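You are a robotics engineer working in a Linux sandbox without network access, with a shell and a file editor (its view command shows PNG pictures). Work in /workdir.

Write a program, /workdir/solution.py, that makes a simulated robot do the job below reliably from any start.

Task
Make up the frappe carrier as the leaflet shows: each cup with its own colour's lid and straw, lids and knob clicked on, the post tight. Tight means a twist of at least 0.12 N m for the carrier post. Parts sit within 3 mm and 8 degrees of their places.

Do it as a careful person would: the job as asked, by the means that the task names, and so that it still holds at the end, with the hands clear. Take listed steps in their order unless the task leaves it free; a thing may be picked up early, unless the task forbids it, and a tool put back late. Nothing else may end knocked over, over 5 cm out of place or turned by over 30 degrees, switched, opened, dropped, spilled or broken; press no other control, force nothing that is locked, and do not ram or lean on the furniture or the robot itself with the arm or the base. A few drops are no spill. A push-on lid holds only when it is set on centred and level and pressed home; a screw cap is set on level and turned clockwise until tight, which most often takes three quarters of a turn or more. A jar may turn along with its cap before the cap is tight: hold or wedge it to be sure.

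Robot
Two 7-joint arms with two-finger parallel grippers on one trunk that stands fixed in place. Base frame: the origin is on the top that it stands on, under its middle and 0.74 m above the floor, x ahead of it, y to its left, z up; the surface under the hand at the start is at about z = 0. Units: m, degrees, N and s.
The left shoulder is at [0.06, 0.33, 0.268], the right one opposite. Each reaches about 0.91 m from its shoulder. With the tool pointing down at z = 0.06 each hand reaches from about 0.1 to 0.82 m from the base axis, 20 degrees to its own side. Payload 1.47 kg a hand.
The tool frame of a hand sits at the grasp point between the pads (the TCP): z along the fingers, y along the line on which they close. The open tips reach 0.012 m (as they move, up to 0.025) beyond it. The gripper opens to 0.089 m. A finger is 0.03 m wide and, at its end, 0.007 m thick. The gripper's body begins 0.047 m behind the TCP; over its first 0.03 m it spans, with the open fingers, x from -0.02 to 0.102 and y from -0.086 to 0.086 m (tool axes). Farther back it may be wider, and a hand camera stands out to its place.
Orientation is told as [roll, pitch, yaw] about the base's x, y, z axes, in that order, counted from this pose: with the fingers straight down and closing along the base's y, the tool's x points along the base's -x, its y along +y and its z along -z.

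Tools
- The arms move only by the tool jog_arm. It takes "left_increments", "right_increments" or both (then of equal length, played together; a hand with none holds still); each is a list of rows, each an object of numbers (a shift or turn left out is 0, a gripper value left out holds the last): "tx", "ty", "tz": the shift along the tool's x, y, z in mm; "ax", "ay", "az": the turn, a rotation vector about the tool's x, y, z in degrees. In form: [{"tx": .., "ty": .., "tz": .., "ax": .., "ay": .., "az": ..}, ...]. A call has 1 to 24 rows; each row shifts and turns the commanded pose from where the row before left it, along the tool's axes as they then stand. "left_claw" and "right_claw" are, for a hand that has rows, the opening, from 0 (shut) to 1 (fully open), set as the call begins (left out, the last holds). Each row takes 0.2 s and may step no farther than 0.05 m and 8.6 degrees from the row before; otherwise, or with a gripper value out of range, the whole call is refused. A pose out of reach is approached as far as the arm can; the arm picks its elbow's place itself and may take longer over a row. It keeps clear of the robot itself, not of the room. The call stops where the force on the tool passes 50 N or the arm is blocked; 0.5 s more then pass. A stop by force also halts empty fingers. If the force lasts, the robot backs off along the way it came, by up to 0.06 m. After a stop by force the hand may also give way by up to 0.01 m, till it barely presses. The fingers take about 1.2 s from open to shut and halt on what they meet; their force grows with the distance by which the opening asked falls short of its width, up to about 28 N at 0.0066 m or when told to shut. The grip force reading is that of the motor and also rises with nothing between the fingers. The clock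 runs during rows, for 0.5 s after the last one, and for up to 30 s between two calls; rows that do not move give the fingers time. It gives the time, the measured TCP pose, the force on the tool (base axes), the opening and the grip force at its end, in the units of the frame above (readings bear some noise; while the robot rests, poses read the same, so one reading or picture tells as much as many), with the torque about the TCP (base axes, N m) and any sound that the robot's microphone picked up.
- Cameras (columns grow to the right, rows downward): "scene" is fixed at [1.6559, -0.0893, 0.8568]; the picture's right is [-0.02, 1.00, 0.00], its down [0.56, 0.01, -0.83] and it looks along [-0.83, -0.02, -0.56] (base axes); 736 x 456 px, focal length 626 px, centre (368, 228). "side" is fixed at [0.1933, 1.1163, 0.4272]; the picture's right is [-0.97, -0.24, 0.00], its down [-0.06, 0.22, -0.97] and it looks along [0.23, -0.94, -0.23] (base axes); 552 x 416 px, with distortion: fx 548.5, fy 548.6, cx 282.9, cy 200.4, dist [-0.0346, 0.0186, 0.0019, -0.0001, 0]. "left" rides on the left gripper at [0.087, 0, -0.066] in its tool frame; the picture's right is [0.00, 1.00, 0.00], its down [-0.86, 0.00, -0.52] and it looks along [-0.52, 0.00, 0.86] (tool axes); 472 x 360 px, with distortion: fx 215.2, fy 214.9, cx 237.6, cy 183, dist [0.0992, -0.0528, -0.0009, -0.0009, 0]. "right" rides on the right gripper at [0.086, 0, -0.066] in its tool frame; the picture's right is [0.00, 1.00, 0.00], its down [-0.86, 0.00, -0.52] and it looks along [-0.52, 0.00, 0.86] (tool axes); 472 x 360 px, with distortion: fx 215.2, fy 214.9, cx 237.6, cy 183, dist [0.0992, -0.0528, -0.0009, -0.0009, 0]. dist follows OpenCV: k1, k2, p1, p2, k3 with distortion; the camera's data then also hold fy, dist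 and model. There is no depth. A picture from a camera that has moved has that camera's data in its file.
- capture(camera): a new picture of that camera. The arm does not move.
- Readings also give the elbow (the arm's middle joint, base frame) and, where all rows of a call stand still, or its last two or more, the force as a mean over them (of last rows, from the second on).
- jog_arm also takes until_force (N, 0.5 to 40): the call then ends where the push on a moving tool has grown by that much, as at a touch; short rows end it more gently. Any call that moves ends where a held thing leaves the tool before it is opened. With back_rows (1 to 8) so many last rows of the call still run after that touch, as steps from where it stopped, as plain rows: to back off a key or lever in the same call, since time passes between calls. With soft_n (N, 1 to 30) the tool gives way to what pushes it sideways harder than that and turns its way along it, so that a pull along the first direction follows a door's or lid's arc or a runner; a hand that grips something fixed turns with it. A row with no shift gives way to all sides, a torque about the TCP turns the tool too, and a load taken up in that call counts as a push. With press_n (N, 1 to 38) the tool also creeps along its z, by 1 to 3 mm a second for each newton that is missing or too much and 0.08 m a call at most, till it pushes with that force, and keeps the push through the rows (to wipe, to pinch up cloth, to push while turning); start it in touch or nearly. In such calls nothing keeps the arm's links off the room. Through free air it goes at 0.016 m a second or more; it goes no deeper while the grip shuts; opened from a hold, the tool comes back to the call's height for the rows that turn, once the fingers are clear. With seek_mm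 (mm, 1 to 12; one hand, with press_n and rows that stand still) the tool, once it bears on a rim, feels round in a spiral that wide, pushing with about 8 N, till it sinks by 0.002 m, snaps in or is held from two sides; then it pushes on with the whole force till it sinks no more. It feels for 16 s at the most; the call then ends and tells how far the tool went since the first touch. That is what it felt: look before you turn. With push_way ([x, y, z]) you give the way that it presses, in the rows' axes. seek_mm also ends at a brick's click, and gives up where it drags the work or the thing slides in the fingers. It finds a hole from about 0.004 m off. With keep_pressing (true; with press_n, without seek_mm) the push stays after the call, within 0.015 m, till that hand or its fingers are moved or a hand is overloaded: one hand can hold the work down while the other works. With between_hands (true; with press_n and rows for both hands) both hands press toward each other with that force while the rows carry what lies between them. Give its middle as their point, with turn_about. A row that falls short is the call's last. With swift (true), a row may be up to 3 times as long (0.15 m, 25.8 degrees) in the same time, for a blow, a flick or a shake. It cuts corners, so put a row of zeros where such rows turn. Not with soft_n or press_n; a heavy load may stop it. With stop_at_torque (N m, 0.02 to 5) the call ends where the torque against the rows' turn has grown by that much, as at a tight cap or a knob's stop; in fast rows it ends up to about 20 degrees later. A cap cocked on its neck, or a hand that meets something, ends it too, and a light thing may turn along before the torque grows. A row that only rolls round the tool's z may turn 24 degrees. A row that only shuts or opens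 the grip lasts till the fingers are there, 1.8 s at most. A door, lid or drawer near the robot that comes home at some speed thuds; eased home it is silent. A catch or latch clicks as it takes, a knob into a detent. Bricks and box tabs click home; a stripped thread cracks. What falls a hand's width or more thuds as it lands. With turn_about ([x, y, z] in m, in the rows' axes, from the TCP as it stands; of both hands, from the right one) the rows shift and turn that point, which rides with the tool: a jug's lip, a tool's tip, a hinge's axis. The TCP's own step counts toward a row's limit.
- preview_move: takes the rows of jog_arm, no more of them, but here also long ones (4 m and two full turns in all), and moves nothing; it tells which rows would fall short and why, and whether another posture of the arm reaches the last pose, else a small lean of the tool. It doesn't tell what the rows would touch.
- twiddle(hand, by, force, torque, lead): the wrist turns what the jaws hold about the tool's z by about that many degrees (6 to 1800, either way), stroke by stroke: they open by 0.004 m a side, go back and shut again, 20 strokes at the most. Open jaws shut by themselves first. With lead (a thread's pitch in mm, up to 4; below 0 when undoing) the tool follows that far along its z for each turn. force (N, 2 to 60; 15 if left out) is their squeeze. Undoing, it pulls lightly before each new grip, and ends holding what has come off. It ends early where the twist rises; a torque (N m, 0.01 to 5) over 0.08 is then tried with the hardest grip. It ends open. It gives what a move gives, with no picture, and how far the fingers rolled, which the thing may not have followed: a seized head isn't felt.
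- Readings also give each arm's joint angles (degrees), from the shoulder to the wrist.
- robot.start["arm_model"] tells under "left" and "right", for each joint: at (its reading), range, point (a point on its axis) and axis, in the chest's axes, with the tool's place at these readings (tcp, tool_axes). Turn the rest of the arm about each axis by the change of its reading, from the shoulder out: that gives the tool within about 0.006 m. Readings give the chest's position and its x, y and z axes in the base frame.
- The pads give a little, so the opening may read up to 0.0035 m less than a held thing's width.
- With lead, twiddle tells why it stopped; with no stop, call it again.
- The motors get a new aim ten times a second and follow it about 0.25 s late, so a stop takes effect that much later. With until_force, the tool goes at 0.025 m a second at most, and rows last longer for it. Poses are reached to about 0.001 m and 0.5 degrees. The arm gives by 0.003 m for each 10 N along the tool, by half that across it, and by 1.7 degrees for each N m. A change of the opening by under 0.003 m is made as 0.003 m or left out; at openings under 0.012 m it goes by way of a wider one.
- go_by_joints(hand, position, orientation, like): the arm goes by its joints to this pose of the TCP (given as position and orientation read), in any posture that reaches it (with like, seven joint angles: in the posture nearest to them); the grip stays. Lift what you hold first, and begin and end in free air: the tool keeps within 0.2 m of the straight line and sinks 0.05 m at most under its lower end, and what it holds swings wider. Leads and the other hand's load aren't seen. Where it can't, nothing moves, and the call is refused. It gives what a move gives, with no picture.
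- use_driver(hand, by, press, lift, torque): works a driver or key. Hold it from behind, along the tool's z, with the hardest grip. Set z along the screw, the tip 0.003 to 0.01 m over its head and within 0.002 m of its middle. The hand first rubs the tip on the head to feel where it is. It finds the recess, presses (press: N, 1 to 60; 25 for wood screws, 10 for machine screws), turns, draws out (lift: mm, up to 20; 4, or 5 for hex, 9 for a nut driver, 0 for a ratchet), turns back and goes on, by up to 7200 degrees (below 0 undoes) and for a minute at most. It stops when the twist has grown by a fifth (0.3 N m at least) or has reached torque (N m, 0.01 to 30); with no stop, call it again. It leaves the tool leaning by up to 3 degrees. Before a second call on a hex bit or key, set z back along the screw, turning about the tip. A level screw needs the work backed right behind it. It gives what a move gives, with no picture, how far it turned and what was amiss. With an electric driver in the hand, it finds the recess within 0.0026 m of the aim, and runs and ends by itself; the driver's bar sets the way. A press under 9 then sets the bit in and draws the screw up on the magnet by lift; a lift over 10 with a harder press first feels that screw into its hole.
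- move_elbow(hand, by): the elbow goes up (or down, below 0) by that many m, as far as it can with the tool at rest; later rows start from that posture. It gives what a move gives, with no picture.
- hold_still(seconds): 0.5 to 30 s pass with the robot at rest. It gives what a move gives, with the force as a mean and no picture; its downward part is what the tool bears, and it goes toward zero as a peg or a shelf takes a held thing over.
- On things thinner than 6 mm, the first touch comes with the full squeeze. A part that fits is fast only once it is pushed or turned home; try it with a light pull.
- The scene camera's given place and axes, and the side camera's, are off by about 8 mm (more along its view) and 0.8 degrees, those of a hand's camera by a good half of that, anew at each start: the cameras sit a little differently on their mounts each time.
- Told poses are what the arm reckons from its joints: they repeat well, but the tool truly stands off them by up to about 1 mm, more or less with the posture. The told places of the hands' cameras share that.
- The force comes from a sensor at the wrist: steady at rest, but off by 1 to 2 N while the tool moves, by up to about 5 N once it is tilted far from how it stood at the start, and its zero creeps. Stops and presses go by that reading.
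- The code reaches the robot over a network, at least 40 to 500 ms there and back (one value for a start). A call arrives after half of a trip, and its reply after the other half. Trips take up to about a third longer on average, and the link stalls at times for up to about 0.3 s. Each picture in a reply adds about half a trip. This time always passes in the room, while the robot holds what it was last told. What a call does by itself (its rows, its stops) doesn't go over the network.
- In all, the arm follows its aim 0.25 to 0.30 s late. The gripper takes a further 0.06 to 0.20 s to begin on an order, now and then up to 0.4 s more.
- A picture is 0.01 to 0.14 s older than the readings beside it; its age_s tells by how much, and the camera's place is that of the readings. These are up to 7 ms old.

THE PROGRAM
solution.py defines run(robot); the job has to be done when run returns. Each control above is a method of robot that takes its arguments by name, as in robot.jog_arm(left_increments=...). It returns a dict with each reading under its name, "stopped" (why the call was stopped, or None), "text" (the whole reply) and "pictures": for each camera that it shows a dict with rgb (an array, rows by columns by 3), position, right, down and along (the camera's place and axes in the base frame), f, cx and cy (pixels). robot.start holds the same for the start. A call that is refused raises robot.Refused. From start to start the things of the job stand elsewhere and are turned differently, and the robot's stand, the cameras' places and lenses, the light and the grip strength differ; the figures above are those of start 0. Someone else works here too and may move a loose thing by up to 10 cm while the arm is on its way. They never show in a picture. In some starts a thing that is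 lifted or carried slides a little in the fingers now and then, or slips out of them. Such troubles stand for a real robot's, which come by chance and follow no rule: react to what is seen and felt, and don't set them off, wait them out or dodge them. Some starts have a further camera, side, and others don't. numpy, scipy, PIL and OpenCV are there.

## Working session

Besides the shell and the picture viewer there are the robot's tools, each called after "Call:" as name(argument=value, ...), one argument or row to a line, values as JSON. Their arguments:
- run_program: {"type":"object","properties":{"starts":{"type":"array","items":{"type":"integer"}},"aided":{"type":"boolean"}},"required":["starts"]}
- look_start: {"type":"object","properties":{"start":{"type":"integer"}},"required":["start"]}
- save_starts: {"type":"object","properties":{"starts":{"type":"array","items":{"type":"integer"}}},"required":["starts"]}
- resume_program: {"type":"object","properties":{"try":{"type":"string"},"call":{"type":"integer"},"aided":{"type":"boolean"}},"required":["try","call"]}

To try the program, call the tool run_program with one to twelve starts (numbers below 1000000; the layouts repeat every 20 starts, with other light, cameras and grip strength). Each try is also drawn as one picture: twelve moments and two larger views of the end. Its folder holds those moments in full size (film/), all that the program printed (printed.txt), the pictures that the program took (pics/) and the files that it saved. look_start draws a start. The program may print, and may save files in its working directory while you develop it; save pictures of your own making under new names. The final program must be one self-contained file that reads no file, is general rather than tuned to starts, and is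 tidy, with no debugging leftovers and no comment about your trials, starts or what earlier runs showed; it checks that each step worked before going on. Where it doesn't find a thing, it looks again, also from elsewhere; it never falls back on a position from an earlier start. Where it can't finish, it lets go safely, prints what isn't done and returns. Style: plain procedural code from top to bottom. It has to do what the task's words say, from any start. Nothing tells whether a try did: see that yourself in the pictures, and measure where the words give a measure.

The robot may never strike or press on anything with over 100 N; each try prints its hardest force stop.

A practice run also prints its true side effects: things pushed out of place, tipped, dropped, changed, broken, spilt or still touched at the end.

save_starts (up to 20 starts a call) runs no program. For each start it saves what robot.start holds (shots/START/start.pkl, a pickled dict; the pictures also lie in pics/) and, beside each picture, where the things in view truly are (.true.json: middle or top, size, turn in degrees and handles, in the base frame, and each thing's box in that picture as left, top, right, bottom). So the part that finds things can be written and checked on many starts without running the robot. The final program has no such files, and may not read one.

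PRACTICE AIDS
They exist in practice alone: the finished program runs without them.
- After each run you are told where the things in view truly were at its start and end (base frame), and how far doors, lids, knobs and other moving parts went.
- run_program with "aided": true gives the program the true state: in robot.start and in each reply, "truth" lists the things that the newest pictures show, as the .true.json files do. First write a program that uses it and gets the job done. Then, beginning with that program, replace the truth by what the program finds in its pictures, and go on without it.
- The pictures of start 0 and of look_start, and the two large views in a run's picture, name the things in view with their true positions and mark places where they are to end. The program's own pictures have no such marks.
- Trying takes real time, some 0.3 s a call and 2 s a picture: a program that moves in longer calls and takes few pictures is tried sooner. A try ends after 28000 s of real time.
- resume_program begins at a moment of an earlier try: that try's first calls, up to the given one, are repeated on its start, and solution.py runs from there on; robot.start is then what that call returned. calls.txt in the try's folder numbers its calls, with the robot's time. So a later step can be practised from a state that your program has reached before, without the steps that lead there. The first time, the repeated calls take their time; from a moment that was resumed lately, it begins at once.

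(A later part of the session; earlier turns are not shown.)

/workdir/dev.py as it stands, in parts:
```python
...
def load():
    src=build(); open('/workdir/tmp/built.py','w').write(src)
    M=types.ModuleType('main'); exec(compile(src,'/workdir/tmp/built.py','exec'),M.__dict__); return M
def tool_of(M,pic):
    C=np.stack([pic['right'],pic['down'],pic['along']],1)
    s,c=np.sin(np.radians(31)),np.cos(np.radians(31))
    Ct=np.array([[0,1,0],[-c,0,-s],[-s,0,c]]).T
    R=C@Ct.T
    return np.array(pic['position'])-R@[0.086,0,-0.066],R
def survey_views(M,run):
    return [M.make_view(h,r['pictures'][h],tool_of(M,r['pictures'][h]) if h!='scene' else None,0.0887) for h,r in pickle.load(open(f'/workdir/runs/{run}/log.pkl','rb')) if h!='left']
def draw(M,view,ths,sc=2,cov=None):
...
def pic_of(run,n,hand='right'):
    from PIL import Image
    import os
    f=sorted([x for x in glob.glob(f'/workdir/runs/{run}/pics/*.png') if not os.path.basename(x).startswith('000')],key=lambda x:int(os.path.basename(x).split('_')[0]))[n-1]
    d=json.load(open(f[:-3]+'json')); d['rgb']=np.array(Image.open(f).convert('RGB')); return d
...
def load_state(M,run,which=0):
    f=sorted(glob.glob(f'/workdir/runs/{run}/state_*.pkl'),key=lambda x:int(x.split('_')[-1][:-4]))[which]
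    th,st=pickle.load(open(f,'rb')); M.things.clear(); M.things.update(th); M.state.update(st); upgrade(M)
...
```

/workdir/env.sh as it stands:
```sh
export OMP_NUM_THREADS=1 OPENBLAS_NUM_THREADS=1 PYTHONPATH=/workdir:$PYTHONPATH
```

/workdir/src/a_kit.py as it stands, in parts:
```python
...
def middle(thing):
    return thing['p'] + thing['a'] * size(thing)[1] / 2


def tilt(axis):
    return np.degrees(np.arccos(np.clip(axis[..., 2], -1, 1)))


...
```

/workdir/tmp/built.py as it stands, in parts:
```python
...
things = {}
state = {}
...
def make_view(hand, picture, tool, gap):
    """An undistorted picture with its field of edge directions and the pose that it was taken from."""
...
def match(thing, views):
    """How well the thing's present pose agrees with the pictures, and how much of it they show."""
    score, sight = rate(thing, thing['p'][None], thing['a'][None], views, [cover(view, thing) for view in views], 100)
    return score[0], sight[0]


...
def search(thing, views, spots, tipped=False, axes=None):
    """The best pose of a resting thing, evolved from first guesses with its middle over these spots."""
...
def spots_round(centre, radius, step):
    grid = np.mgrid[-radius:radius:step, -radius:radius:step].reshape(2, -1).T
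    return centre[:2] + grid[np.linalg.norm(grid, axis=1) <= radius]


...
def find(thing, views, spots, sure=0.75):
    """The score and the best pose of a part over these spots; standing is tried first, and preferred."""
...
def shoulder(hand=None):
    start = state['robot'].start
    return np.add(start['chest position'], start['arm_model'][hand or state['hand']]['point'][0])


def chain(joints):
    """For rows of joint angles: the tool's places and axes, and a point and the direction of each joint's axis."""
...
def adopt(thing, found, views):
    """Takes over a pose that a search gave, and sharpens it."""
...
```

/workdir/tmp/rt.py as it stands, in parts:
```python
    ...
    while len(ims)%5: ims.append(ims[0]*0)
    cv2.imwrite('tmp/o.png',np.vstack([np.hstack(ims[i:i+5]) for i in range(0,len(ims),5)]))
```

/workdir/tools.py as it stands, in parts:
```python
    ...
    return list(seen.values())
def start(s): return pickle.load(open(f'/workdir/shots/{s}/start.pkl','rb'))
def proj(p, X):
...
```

```bash
cd /workdir; cp tmp/final_v1.py solution.py; W=200 ./L 022_start108 0 140 | grep -v "measure_carrier\|= look_at" | cut -c1-175 | head -150
```

```text
 0 213.2 bring post
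 0 213.2 take post
 0 213.2 = plan ([0.4703,-0.1384,0.1645],..,0.0200,0.0340) post p [ 0.4704 -0.1384 0.0275] tilt 0.0 cpu 2.3
 1 213.2 > j 6 {'claw': 0.38} [0.4711,-0.1379,0.224] [0.0,0.0,-151.1] gap 0.034 F [0.1,0.3,-0.3] 
 2 218.6 study post
 2 218.6 look_at [0.4704,-0.1384,0.1085] 0.2000
 3 218.6 > j 3 {'claw': 1.0} [0.4837,-0.1292,0.2131] [0.0,0.1,-149.9] gap 0.0883 F [0.0,0.5,-0.2] 
 4 222.7 look_at [0.4704,-0.1384,0.1085] 0.2000
 5 222.7 > j 18 {'claw': 1.0} [0.4715,-0.1555,0.2136] [0.0,-0.1,90.2] gap 0.0883 F [0.2,0.1,-0.2] 
 6 228.5 look_at [0.4704,-0.1384,0.1085] 0.2000
 7 228.5 > j 22 {'claw': 1.0} [0.4642,-0.1405,0.2136] [0.0,-0.4,-152.4] gap 0.0883 F [0.4,0.5,-0.3] 
 8 235.0 > j 22 {'claw': 1.0} [0.4576,-0.127,0.2132] [-0.4,0.1,-45.5] gap 0.0883 F [0.2,0.0,-0.3] 
 9 240.4 = study False post p [ 0.521 -0.0717 0.0392] tilt 89.6 ERR [-88.7 -48.5 5.7] tt 104 m 0.37/1.0 v15 cpu 6.4
 9 240.4 seek post
 9 240.4 look_at [0.521,-0.0717,0.03] 0.3000
 10 240.4 > j 14 {'claw': 1.0} [0.5248,-0.1157,0.2131] [0.0,0.0,-133.9] gap 0.0883 F [0.3,0.2,-0.3] 
 11 250.3 > j 14 {'claw': 1.0} [0.5813,-0.1059,0.221] [-0.1,0.1,150.1] gap 0.0883 F [0.2,0.3,-0.4] 
 12 254.1 look_at [0.521,-0.0717,0.03] 0.3000
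 13 254.1 > j 24 {'claw': 1.0} [0.5021,-0.0054,0.22] [0.1,0.2,-75.2] gap 0.0883 F [0.4,0.1,-0.1] 
 14 261.2 look_at [0.521,-0.0717,0.03] 0.3000
 15 261.2 > j 17 {'claw': 1.0} [0.4953,-0.0724,0.2201] [0.0,0.3,165.6] gap 0.0883 F [0.3,0.3,-0.2] 
 16 266.8 > j 17 {'claw': 1.0} [0.4884,-0.1325,0.2206] [-0.1,0.2,60.3] gap 0.0883 F [0.2,0.6,-0.2] 
 17 271.1 REVIEW 
 17 271.1 study post
 17 271.1 look_at [0.5102,0.0795,0.01] 0.2000
 18 271.1 > j 23 {'claw': 1.0} [0.5273,0.0809,0.1154] [-0.2,-0.1,179.8] gap 0.0883 F [0.3,0.4,-0.4] 
 19 284.2 look_at [0.5102,0.0795,0.01] 0.2000
 20 284.2 > j 20 {'claw': 1.0} [0.4979,0.0906,0.1152] [0.2,-0.2,-45.0] gap 0.0883 F [0.3,0.2,-0.3] 
 21 290.4 > move_elbow {'by': 0.02} [0.498,0.0904,0.1153] [0.1,-0.1,-45.1] gap 0.0883 F [0.1,0.3,-0.5] 
 22 292.1 look_at [0.5102,0.0795,0.01] 0.2000
 23 292.1 > j 22 {'claw': 1.0} [0.5047,0.0767,0.1146] [0.1,-0.1,-162.8] gap 0.0883 F [0.4,0.3,-0.1] 
 24 298.7 > j 22 {'claw': 1.0} [0.5106,0.063,0.1151] [-0.1,0.0,90.5] gap 0.0883 F [0.4,0.2,-0.4] 
 25 304.1 = study True post p [0.5392 0.0597 0.0115] tilt 90.4 ERR [-69.6 195.4 -23.1] tt 104 m 0.59/1.0 v21 cpu 6.5
 25 304.1 = seek None post p [0.5392 0.0597 0.0115] tilt 90.4 ERR [-69.6 195.4 -23.1] tt 104 cpu 14.6
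 25 304.1 = locate False post p [0.5392 0.0597 0.0115] tilt 90.4 ERR [-69.6 195.4 -23.1] tt 104 m 0.59/1.0 v21 cpu 22.5
 25 304.1 = plan None post p [0.5392 0.0597 0.0115] tilt 90.4 ERR [-69.6 195.4 -23.1] tt 104 cpu 10.7
 25 304.1 = plan ([0.521,0.0841,0.0287],..,0.0200,0.0270) post p [0.5392 0.0597 0.0115] tilt 90.4 ERR [-69.6 195.4 -23.1] tt 104 cpu 6.1
 25 304.1 go_ready
 26 304.1 > j 14 [0.4234,-0.09,0.1141] [0.0,0.1,172.0] gap 0.0883 F [0.2,0.3,0.1] 
 27 331.0 > j 14 [0.3104,-0.2291,0.4209] [0.2,0.1,-157.0] gap 0.0883 F [0.4,0.3,-0.4] 
 28 334.8 > go_by_joints [0.3101,-0.2297,0.4198] [0.2,0.0,-157.1] gap 0.0883 F [0.3,0.2,0.0] 
 28 336.5 = go_ready None 
 29 336.5 > go_by_joints [-0.1762,-0.6524,0.4209] [-0.2,0.0,53.9] gap 0.0892 F [1.0,0.1,2.4] 
 30 340.5 > go_by_joints [0.3095,0.23,0.4203] [-0.1,0.1,157.3] gap 0.0888 F [-0.5,0.3,0.6] 
 30 344.5 calibrate ()
 30 344.5 look_at [0.471,-0.1385,0.0] 0.3000
 31 344.5 > j 19 {'left_claw': 1.0} [0.5357,-0.1223,0.2292] [-0.1,-0.2,-165.3] gap 0.0888 F [-0.4,-0.1,0.1] 
 32 349.7 look_at [0.471,-0.1385,0.0] 0.3000
 33 349.7 > j 13 {'left_claw': 1.0} [0.4748,-0.1575,0.2294] [0.0,0.1,113.7] gap 0.0888 F [-0.2,-0.1,0.3] 
 34 354.4 > j 13 {'left_claw': 1.0} [0.4229,-0.1865,0.2298] [-0.1,0.1,45.2] gap 0.0888 F [-0.1,0.2,0.2] 
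 35 358.0 > move_elbow {'by': 0.01} [0.4231,-0.1865,0.2298] [-0.1,0.1,45.3] gap 0.0888 F [-0.3,0.0,0.0] 
 36 359.5 look_at [0.471,-0.1385,0.0] 0.3000
 37 359.5 > j 19 {'left_claw': 1.0} [0.4329,-0.1032,0.2304] [7.2,3.1,171.7] gap 0.0888 F [-0.2,-0.4,0.6] 
 38 365.4 > j 19 {'left_claw': 1.0} [0.4427,-0.0276,0.2308] [0.0,-15.1,-75.2] gap 0.0888 F [-0.1,0.0,0.4] 
 39 370.2 look_at [0.471,-0.1385,0.0] 0.3000
 40 370.2 > j 21 {'left_claw': 1.0} [0.3984,-0.0706,0.2291] [-2.1,12.6,127.2] gap 0.0888 F [-0.2,0.0,0.5] 
 41 376.5 > j 21 {'left_claw': 1.0} [0.359,-0.1089,0.2297] [0.1,-15.1,-15.0] gap 0.0888 F [-0.3,0.1,0.3] 
 42 381.7 = calibrate None cpu 3.1
 43 381.7 > j 16 {'left_claw': 0.3} [0.4788,0.0271,0.0882] [-5.5,5.5,60.7] gap 0.0272 F [-0.3,0.1,0.5] 
 44 388.1 > j 15 {'left_claw': 0.3} [0.5257,0.0889,0.0886] [15.0,0.4,135.7] gap 0.0272 F [-0.2,-0.1,0.4] 
 45 392.1 = locate True post p [0.5382 0.0565 0.0117] tilt 90.6 ERR [-70.1 192.7 -23.1] tt 104 m 0.52/0.9 v26 
 45 392.1 grip post [0.5201,0.0811,0.0288]
 46 392.1 > j 1 [0.5252,0.0859,0.0836] [15.0,0.5,135.0] gap 0.0272 F [-0.4,0.1,0.4] 
 47 395.4 > j 9 {'uf': 5} [0.522,0.0832,0.0406] [15.0,0.5,135.0] gap 0.0272 F [-0.3,0.1,0.6] 
 48 398.2 > j 5 {'uf': 5} [0.5201,0.0811,0.0293] [15.0,0.5,135.0] gap 0.0272 F [-0.2,-0.1,0.3] 
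 49 400.2 > j 1 {'left_claw': 0.0} [0.5202,0.0813,0.0291] [15.0,0.5,135.0] gap 0.0 F [-0.5,0.0,0.0] 
 49 402.0 = grip the fingers did not close on the post post p [0.5382 0.0565 0.0117] tilt 90.6 ERR [-70.1 192.7 -23.1] tt 104 
 50 402.0 > j 1 {'left_claw': 0.3} [0.5201,0.0813,0.0291] [15.0,0.5,135.0] gap 0.0267 F [-0.4,-0.2,0.2] 
 51 403.8 > j 6 [0.5249,0.0866,0.0895] [15.0,0.5,135.0] gap 0.0267 F [-0.6,-0.1,-0.1] 
 51 405.9 PRINT post: the fingers did not close on the post
 51 405.9 recover
 52 405.9 > hold_still {'seconds': 1} [0.5248,0.0866,0.0896] [15.0,0.5,135.0] gap 0.0267 F [-0.5,-0.1,0.1] 
 53 407.9 > j 1 {'left_claw': 0.43} [0.5248,0.0866,0.0896] [15.0,0.5,135.0] gap 0.0388 F [-0.5,-0.1,0.1] 
 54 409.5 > j 6 [0.5251,0.0868,0.1594] [15.0,0.5,135.0] gap 0.0388 F [-0.1,-0.1,-0.1] 
 54 411.9 = recover None 
 54 411.9 take post
 54 411.9 study post
 54 411.9 look_at [0.4809,0.1137,0.0109] 0.2000
 55 411.9 > j 5 {'left_claw': 1.0} [0.4948,0.1047,0.1157] [0.3,0.4,149.7] gap 0.0888 F [-0.1,0.0,0.2] 
 56 414.4 look_at [0.4809,0.1137,0.0109] 0.2000
 57 414.4 > j 18 {'left_claw': 1.0} [0.4813,0.1299,0.1156] [-0.1,0.3,-89.8] gap 0.0888 F [-0.2,0.0,0.1] 
 58 420.1 look_at [0.4809,0.1137,0.0109] 0.2000
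 59 420.1 > j 22 {'left_claw': 1.0} [0.4747,0.1158,0.1157] [-0.4,0.1,152.2] gap 0.0888 F [-0.1,0.3,0.4] 
 60 426.7 > j 22 {'left_claw': 1.0} [0.4691,0.1022,0.116] [0.0,-0.3,45.4] gap 0.0888 F [-0.2,0.0,0.2] 
 61 432.1 = study True post p [0.5197 0.0733 0.0081] tilt 90.3 ERR [-88.1 210. -26.4] tt 104 m 0.68/1.0 v29 cpu 6.4
 61 432.1 = plan ([0.4696,0.1314,0.0307],..,0.0320,0.0460) post p [0.5197 0.0733 0.0081] tilt 90.3 ERR [-88.1 210. -26.4] tt 104 cpu 11.5
 61 432.1 go_ready
 62 432.1 > j 13 [0.3978,0.1538,0.165] [0.0,0.1,117.4] gap 0.0888 F [-0.3,0.0,0.1] 
 63 452.9 > j 12 [0.3107,0.2316,0.4198] [0.4,-0.1,156.8] gap 0.0888 F [-0.2,-0.2,0.3] 
 64 456.2 > go_by_joints [0.3095,0.2301,0.4202] [0.0,-0.1,157.2] gap 0.0888 F [-0.4,0.0,0.3] 
 64 457.6 = go_ready None 
 65 457.6 > go_by_joints [-0.1757,0.6531,0.42] [0.0,-0.2,-54.1] gap 0.0888 F [-0.1,0.0,0.2] 
 66 461.6 > go_by_joints [0.3098,-0.2297,0.4204] [0.3,0.1,-157.0] gap 0.0883 F [0.5,-0.1,0.1] thud 
 67 465.6 > j 16 {'claw': 0.52} [0.418,-0.0257,0.09] [-0.1,-7.0,-96.3] gap 0.0461 F [0.6,0.1,0.0] 
 68 470.1 > j 16 {'claw': 0.52} [0.4715,0.1377,0.0911] [-14.1,-4.5,-23.8] gap 0.0461 F [0.5,0.0,0.0] 
 69 474.2 = locate False post p [0.4088 0.1546 0.008 ] tilt 0.0 ERR [-142.2 233.6 55. ] tt 104 m 0.54/0.7 v30 
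 69 474.2 study post
 69 474.2 look_at [0.4088,0.1546,0.089] 0.2000
 70 474.2 > j 2 [0.4706,0.1374,0.1346] [-14.2,-4.5,-23.8] gap 0.0461 F [0.5,0.1,-0.6] 
 71 478.2 > j 20 {'claw': 1.0} [0.4236,0.1638,0.1944] [0.0,0.2,-149.9] gap 0.0888 F [0.6,0.1,-0.1] 
 72 483.2 look_at [0.4088,0.1546,0.089] 0.2000
 73 483.2 > j 18 {'claw': 1.0} [0.3939,0.1625,0.193] [0.1,0.1,-30.0] gap 0.0888 F [0.3,-0.1,-0.3] 
 74 489.0 look_at [0.4088,0.1546,0.089] 0.2000
 75 489.0 > j 22 {'claw': 1.0} [0.4044,0.1495,0.1931] [0.0,-0.3,-147.9] gap 0.0888 F [0.3,0.1,-0.2] 
 76 495.6 > j 22 {'claw': 1.0} [0.4138,0.1391,0.1939] [0.2,0.1,104.8] gap 0.0888 F [0.4,0.0,-0.1] 
 77 501.0 = study True post p [0.3998 0.1987 0.0148] tilt 89.8 ERR [-93.3 221. -18.9] tt 104 m 0.60/1.0 v33 cpu 6.4
 77 501.0 = plan ([0.4997,0.1077,0.033],..,0.0200,0.0340) post p [0.3998 0.1987 0.0148] tilt 89.8 ERR [-93.3 221. -18.9] tt 104 
 78 501.0 > j 14 {'claw': 0.38} [0.4566,0.1268,0.0931] [-17.1,-13.7,-157.6] gap 0.0336 F [0.4,-0.2,0.2] 
 79 511.4 > j 14 {'claw': 0.38} [0.498,0.1135,0.0925] [-28.3,34.5,-73.3] gap 0.0336 F [0.6,-0.6,0.1] 
 80 515.3 > move_elbow {'by': 0.01} [0.4985,0.1139,0.094] [-28.4,34.5,-73.4] gap 0.0336 F [0.6,-0.2,0.4] 
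 81 516.9 > j 4 {'claw': 0.38} [0.504,0.1123,0.0923] [-20.4,42.8,-58.9] gap 0.0336 F [0.6,-0.2,0.4] 
 82 518.7 = locate True post p [0.3962 0.1981 0.0148] tilt 89.8 ERR [-97. 220.4 -18.9] tt 104 m 0.49/1.0 v34 
 82 518.7 grip post [0.4959,0.107,0.033]
 83 518.7 > j 1 [0.5009,0.1122,0.0883] [-20.9,43.2,-58.7] gap 0.0336 F [0.5,-0.4,0.2] 
 84 521.8 > j 10 {'uf': 5} [0.4977,0.1089,0.0443] [-20.5,42.9,-58.9] gap 0.0336 F [0.7,-0.2,0.4] 
 85 524.8 > j 4 {'uf': 5} [0.4959,0.107,0.0328] [-20.5,42.9,-58.9] gap 0.0336 F [0.8,-0.5,0.4] 
 86 526.6 > j 1 {'claw': 0.0} [0.4959,0.1069,0.0328] [-20.5,42.9,-58.9] gap 0.0 F [0.8,-0.7,0.4] 
 86 528.4 = grip the fingers did not close on the post post p [0.3962 0.1981 0.0148] tilt 89.8 ERR [-97. 220.4 -18.9] tt 104 
 87 528.4 > j 1 {'claw': 0.38} [0.4959,0.107,0.0327] [-20.5,42.9,-58.9] gap 0.034 F [0.8,-0.6,0.3] 
 88 530.2 > j 6 [0.5002,0.1121,0.0926] [-20.5,42.8,-58.9] gap 0.034 F [0.5,-0.6,0.3] 
 88 532.4 PRINT post: the fingers did not close on the post
 88 532.4 recover
 89 532.4 > hold_still {'seconds': 1} [0.5004,0.112,0.0925] [-20.5,42.9,-58.9] gap 0.034 F [0.6,-0.6,0.1] 
 90 534.3 > j 1 {'claw': 0.52} [0.5003,0.112,0.0924] [-20.5,42.9,-58.9] gap 0.0461 F [0.5,-0.5,0.2] 
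 91 535.9 > j 6 [0.5008,0.1121,0.1631] [-20.5,42.8,-58.9] gap 0.0461 F [0.7,-0.5,0.4] 
 91 538.2 = recover None 
 91 538.2 take post
 91 538.2 study post
 91 538.2 look_at [0.454,0.1414,0.0151] 0.2000
 92 538.2 > j 14 {'claw': 1.0} [0.477,0.1383,0.119] [-9.9,-3.8,-139.3] gap 0.0883 F [0.4,-0.1,0.0] 
 93 542.5 > j 6 {'claw': 1.0} [0.4693,0.1473,0.1205] [-0.1,0.2,-165.0] gap 0.0883 F [0.3,-0.3,-0.2] 
 94 544.7 look_at [0.454,0.1414,0.0151] 0.2000
 95 544.7 > j 18 {'claw': 1.0} [0.4415,0.152,0.1198] [-0.1,0.2,-44.9] gap 0.0883 F [0.4,-0.2,-0.2] 
 96 550.4 look_at [0.454,0.1414,0.0151] 0.2000
 97 550.4 > j 21 {'claw': 1.0} [0.4506,0.1382,0.1192] [0.1,-0.2,-158.2] gap 0.0883 F [0.2,0.2,-0.3] 
 98 556.8 > j 20 {'claw': 1.0} [0.4589,0.126,0.1202] [-0.1,-0.1,105.1] gap 0.0883 F [0.5,-0.1,-0.2] 
 99 561.8 = study True post p [0.4935 0.1076 0.0123] tilt 90.3 ERR [-115.5 243.2 -22.1] tt 104 m 0.61/1.0 v37 cpu 5.3
 99 561.8 = plan ([0.405,0.2004,0.029],..,0.0200,0.0270) post p [0.4935 0.1076 0.0123] tilt 90.3 ERR [-115.5 243.2 -22.1] tt 104 cpu 4.0
 100 561.8 > j 7 {'claw': 0.3} [0.4099,0.2056,0.0887] [15.1,0.5,135.6] gap 0.0276 F [0.4,0.0,0.0] 
 101 572.8 = locate True post p [0.4909 0.109 0.0123] tilt 90.3 ERR [-117.9 244.7 -22.1] tt 104 m 0.52/0.8 v38 
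 101 572.8 grip post [0.4027,0.202,0.0291]
 102 572.8 > j 1 [0.4078,0.2065,0.0833] [15.2,0.5,135.6] gap 0.0276 F [0.3,-0.2,-0.4] 
 103 575.8 > j 9 {'uf': 5} [0.4043,0.2047,0.0415] [14.8,0.2,135.6] gap 0.0276 F [0.7,0.0,0.0] 
 104 578.6 > j 5 {'uf': 5} [0.4027,0.202,0.0294] [14.8,0.2,135.6] gap 0.0276 F [0.4,0.1,-0.3] 
 105 580.6 > j 1 {'claw': 0.0} [0.4029,0.2019,0.0293] [14.8,0.2,135.6] gap 0.0 F [0.4,0.0,0.0] 
 105 582.4 = grip the fingers did not close on the post post p [0.4909 0.109 0.0123] tilt 90.3 ERR [-117.9 244.7 -22.1] tt 104 
 106 582.4 > j 1 {'claw': 0.3} [0.4029,0.2019,0.0293] [14.8,0.2,135.6] gap 0.0267 F [0.4,0.1,0.0] 
 107 584.2 > j 6 [0.4078,0.2067,0.0884] [14.7,0.2,135.6] gap 0.0267 F [0.4,0.4,-0.3] 
 107 586.4 PRINT post: the fingers did not close on the post
 107 586.4 recover
```

View /workdir/runs/022_start108/film.png

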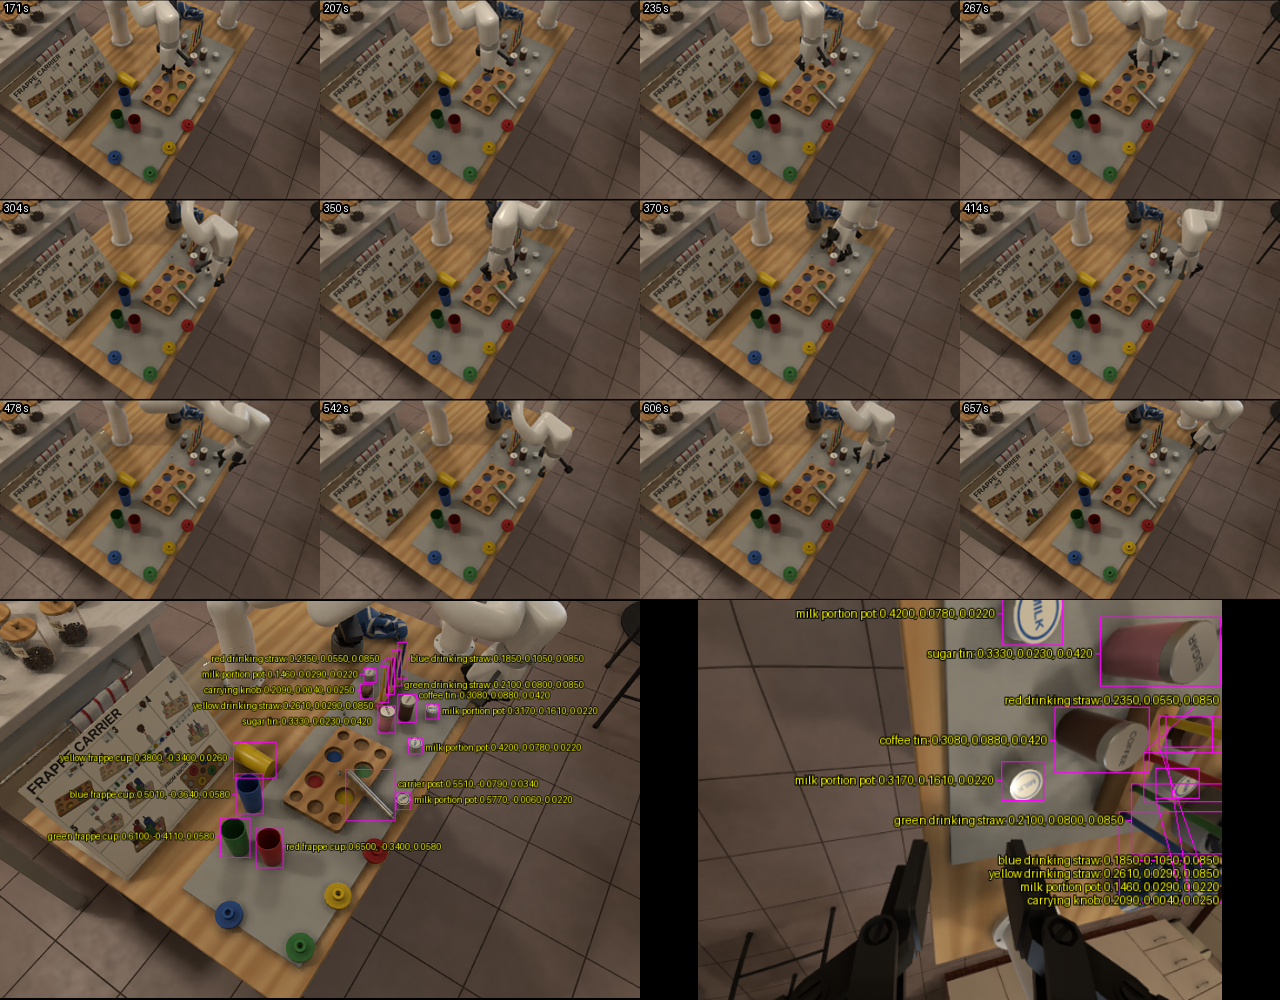

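```bash
cd /workdir; . ./env.sh; ls shots | tr '\n' ' '; ls runs/022_start108/film; python3 - <<'E'
from dev import *
ims=[]
for s in (108,107,0,1,2,3):
    import os
    if not os.path.exists(f'shots/{s}/start.pkl'): continue
    st=pickle.load(open(f'shots/{s}/start.pkl','rb')); p=st['pictures']['scene']; im=p['rgb'][:,:,::-1].copy()
    A=np.stack([p['right'],p['down'],p['along']],1)
    def pr(X): l=(np.array(X)-p['position'])@A; return (int(l[0]/l[2]*p['f']+p['cx']),int(l[1]/l[2]*p['f']+p['cy']))
    for x,y in ((-0.176,-0.653),(-0.176,0.653),(0.28,-0.67)):
        cv2.line(im,pr((x,y,0)),pr((x,y,0.42)),(0,255,255),1)
    cv2.putText(im,str(s),(5,20),0,0.7,(0,255,255),2); ims.append(im)
cv2.imwrite('tmp/o.png',np.vstack([np.hstack(ims[i:i+2]) for i in range(0,len(ims)//2*2,2)]))
E
```

```text
0 1 10 107 108 11 12 13 14 15 16 17 18 19 2 3 4 5 6 7 8 9 00_171s.png
01_207s.png
02_235s.png
03_267s.png
04_304s.png
05_350s.png
06_370s.png
07_414s.png
08_478s.png
09_542s.png
10_606s.png
11_657s.png
```

View /workdir/tmp/o.png

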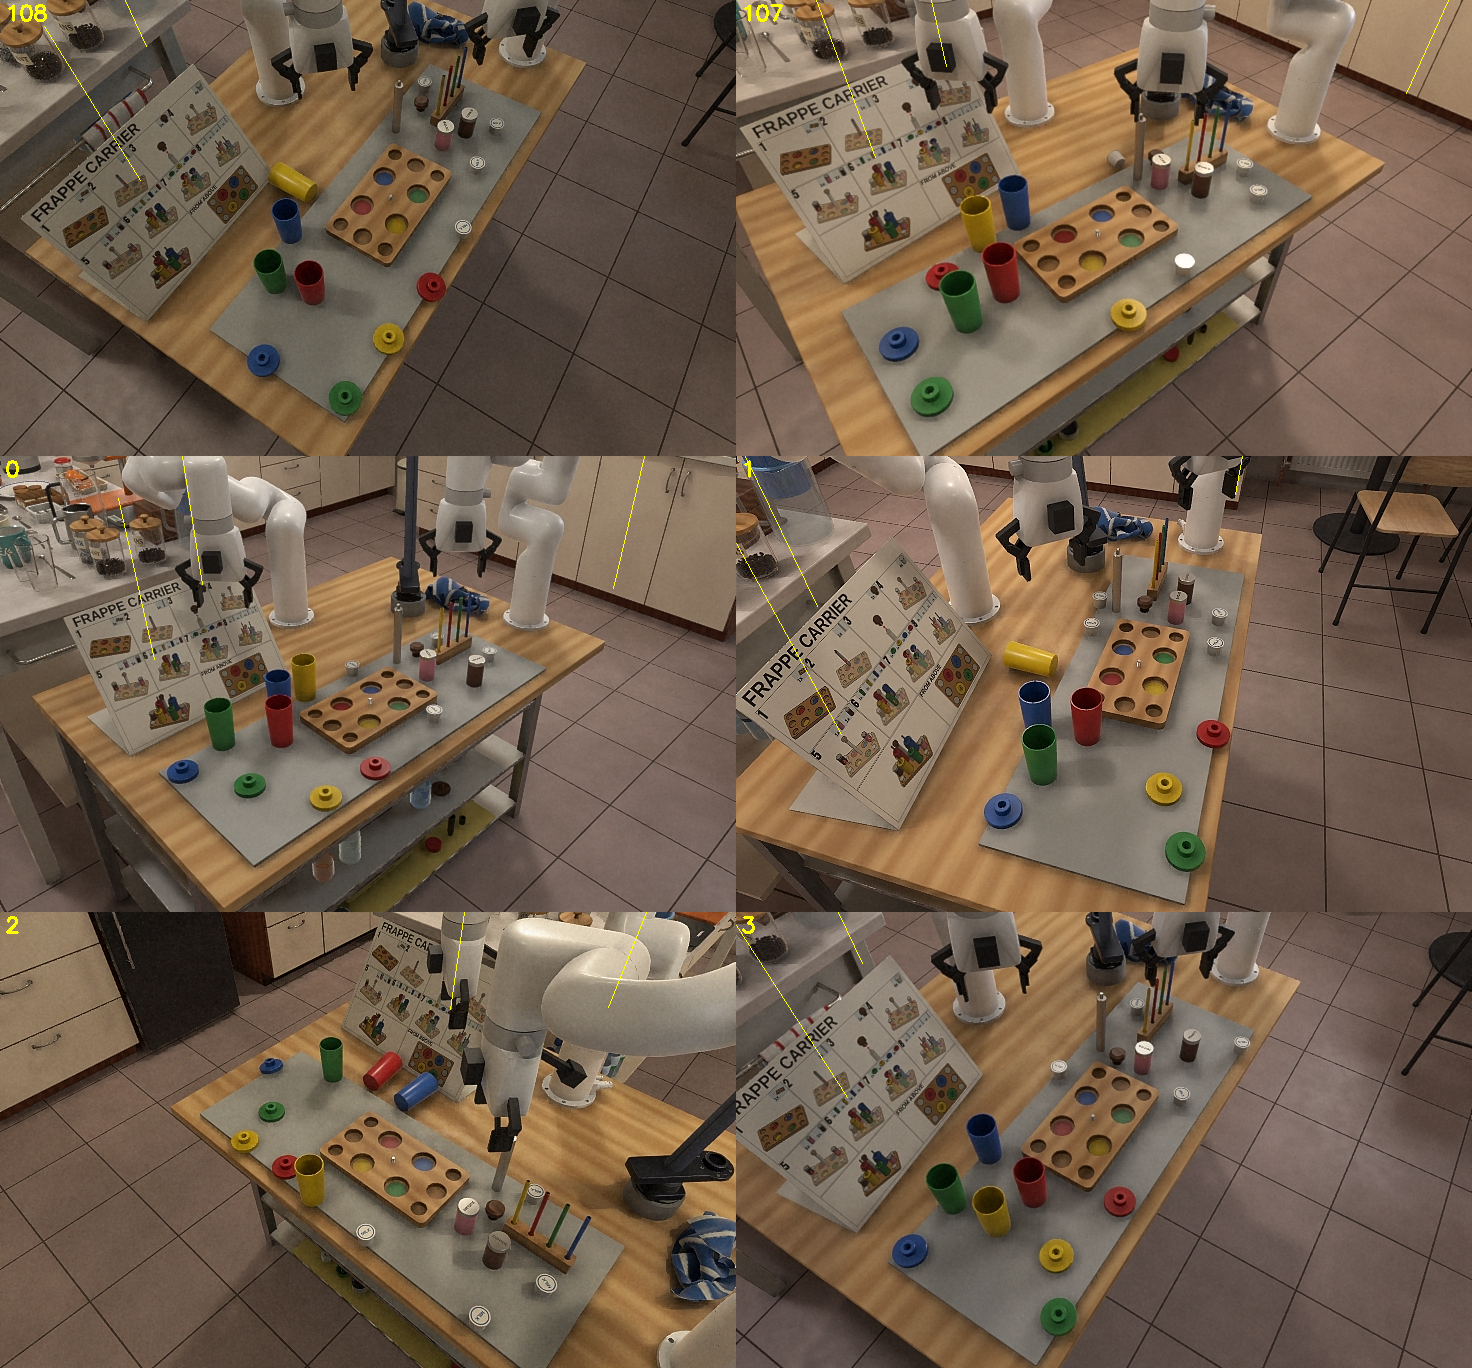

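```bash
cd /workdir; . ./env.sh; cat > tmp/room.py <<'E'
from dev import *
import re,os
M=load()
class R: pass
rows=[]
for f in sorted(glob.glob('runs/0[12]*/log.txt')):
    run=f.split('/')[1]; s=int(run.split('start')[1])
    if not glob.glob(f'runs/{run}/state_*.pkl'): continue
    try: load_state(M,run,0)
    except Exception as e: continue
    R.start=pickle.load(open(f'shots/{s%20}/start.pkl','rb')); M.state.update(robot=R,hand='right')
    mat=M.things['mat']; 
    if mat['p'] is None: continue
    back=np.cross(M.UP,mat['a']); back*=np.sign(back@(M.shoulder()-mat['p']))
    Q=[];P=[]
    for l in open(f):
        m=re.search(r'> \w+ .*?\[(-?[\d.]+), (-?[\d.]+), (-?[\d.]+)\] \[.* q \[([^\]]*)\]',l)
        if m: P.append([float(x) for x in m.groups()[:3]]); Q.append([float(x) for x in m.group(4).split(',')])
    Q=np.array(Q);P=np.array(P); place,turn,pts,_=M.chain(Q); ok=np.linalg.norm(place-P,axis=1)<0.04; ok&=~(np.linalg.norm(P-[-0.176,-0.652,0.42],axis=1)<0.05)
    sh=(M.shoulder()-mat['p'])@back
    allp=np.concatenate([pts[ok][:,3:],place[ok][:,None]],1).reshape(-1,3); d=(allp-mat['p'])@back
    i=np.argmax(d-1.0*np.maximum(0,allp[:,2]-0.4))
    rows.append((d[i]-max(0,allp[i,2]-0.4),run,'shoulder %.3f park %.3f worst'%(sh,(np.array([-0.176,-0.652,0])-mat['p'])@back),d[i].round(3),allp[i].round(2),i%5))
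for r in sorted(rows,key=lambda r:-r[0])[:14]: print(*r[1:])
print(sorted(float(r[2].split()[1]) for r in rows)[::8])
# where is the counter? table's back corner and counter's edge in start 1 and 108
for s,run,px in ((108,'020_start108',[(27,243),(200,75),(100,120),(0,175),(185,20)]),):
    load_state(M,run,0); p=pickle.load(open(f'shots/{s}/start.pkl','rb'))['pictures']['scene']; A=np.stack([p['right'],p['down'],p['along']],1); mat=M.things['mat']; back=np.cross(M.UP,mat['a']); back*=np.sign(back@([0.06,-0.33,0]-mat['p']))
    for u,v in px:
        d=A@[(u-p['cx'])/p['f'],(v-p['cy'])/p['f'],1]; print((u,v),[ ((X:=p['position']+d*(z-p['position'][2])/d[2])[:2].round(2),((X-mat['p'])@back).round(2)) for z in (0,0.16)])
E
python3 tmp/room.py; grep -l "FORCE left\|left_claw" runs/*/log.txt
```

```text
014_start30 shoulder 0.505 park 0.899 worst 0.802 [-0.17 -0.52  0.28] 0
014_start12 shoulder 0.490 park 0.885 worst 0.781 [-0.14 -0.54  0.33] 0
013_start10 shoulder 0.442 park 0.836 worst 0.735 [-0.16 -0.53  0.32] 0
014_start31 shoulder 0.440 park 0.835 worst 0.716 [-0.13 -0.53  0.38] 0
014_start14 shoulder 0.490 park 0.885 worst 0.731 [-0.05 -0.56  0.42] 0
012_start25 shoulder 0.439 park 0.834 worst 0.697 [-0.16 -0.48  0.41] 0
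010_start11 shoulder 0.440 park 0.835 worst 0.696 [-0.16 -0.47  0.41] 0
012_start24 shoulder 0.441 park 0.835 worst 0.696 [-0.17 -0.47  0.41] 0
012_start23 shoulder 0.441 park 0.836 worst 0.696 [-0.16 -0.47  0.41] 0
014_start28 shoulder 0.441 park 0.836 worst 0.689 [-0.16 -0.46  0.42] 0
014_start42 shoulder 0.491 park 0.886 worst 0.717 [-0.14 -0.45  0.46] 0
013_start8 shoulder 0.440 park 0.835 worst 0.659 [-0.01 -0.57  0.43] 0
012_start27 shoulder 0.491 park 0.886 worst 0.673 [ 0.03 -0.55  0.46] 0
016_start0 shoulder 0.490 park 0.885 worst 0.655 [-0.18 -0.33  0.45] 0
[0.439, 0.44, 0.441, 0.442, 0.442, 0.49, 0.491, 0.491]
(27, 243) [(array([ 0.4 , -0.91]), np.float64(0.61)), (array([ 0.51, -0.81]), np.float64(0.46))]
(200, 75) [(array([-0.03, -0.52]), np.float64(0.64)), (array([ 0.15, -0.48]), np.float64(0.49))]
(100, 120) [(array([ 0.07, -0.77]), np.float64(0.74)), (array([ 0.24, -0.69]), np.float64(0.57))]
(0, 175) [(array([ 0.19, -0.99]), np.float64(0.81)), (array([ 0.34, -0.88]), np.float64(0.63))]
(185, 20) [(array([-0.27, -0.55]), np.float64(0.82)), (array([-0.05, -0.51]), np.float64(0.64))]
runs/012_start22/log.txt
runs/015_start47/log.txt
runs/015_start50/log.txt
runs/015_start51/log.txt
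runs/016_start0/log.txt
runs/017_start73/log.txt
runs/022_start108/log.txt
```

```bash
cd /workdir; . ./env.sh; cat > tmp/p3.py <<'E'
from dev import *
M=load(); run='022_start108'; load_state(M,'020_start108',0); M.state['hand']='right'
print(sorted(glob.glob(f'runs/{run}/pics/*.png'))[:14])
V=[]
for k in range(1,11):
    p=pic_of(run,k); v=M.make_view('right',p,tool_of(M,p),0.0887); v['number']=k; V.append(v)
t=M.things['post']; t['p']=None
ims=[]
for views,c,r in ((V[4:7],np.array([0.551,-0.079,0]),0.06),(V[4:7],np.array([0.48,0.11,0]),0.06)):
    t['p']=None
    f=M.find(t,views,M.spots_round(c,r,0.004),1); M.adopt(t,f,views); print(f[0],M.middle(t),M.tilt(t['a']),M.match(t,views))
    ims.append(np.hstack([draw(M,v,[t],1.3) for v in views]))
cv2.imwrite('tmp/o.png',np.vstack(ims+[np.hstack([draw(M,v,[],1.3) for v in V[7:10]])]))
E
python3 tmp/p3.py
```

```text
['runs/022_start108/pics/087_right.png', 'runs/022_start108/pics/089_right.png', 'runs/022_start108/pics/091_right.png', 'runs/022_start108/pics/095_right.png', 'runs/022_start108/pics/099_right.png', 'runs/022_start108/pics/101_right.png', 'runs/022_start108/pics/105_right.png', 'runs/022_start108/pics/108_right.png', 'runs/022_start108/pics/111_right.png', 'runs/022_start108/pics/115_right.png', 'runs/022_start108/pics/124_left.png', 'runs/022_start108/pics/128_left.png', 'runs/022_start108/pics/132_left.png', 'runs/022_start108/pics/135_left.png']
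0.5436813675782094 [ 0.5508 -0.0788  0.0345] 103.10003985076901 (np.float64(0.5479491497113853), np.float64(3.000000238418579))
0.638787588724566 [0.5098 0.0799 0.01  ] 90.51660301158604 (np.float64(0.6240227013778264), np.float64(2.0763133764266968))
```

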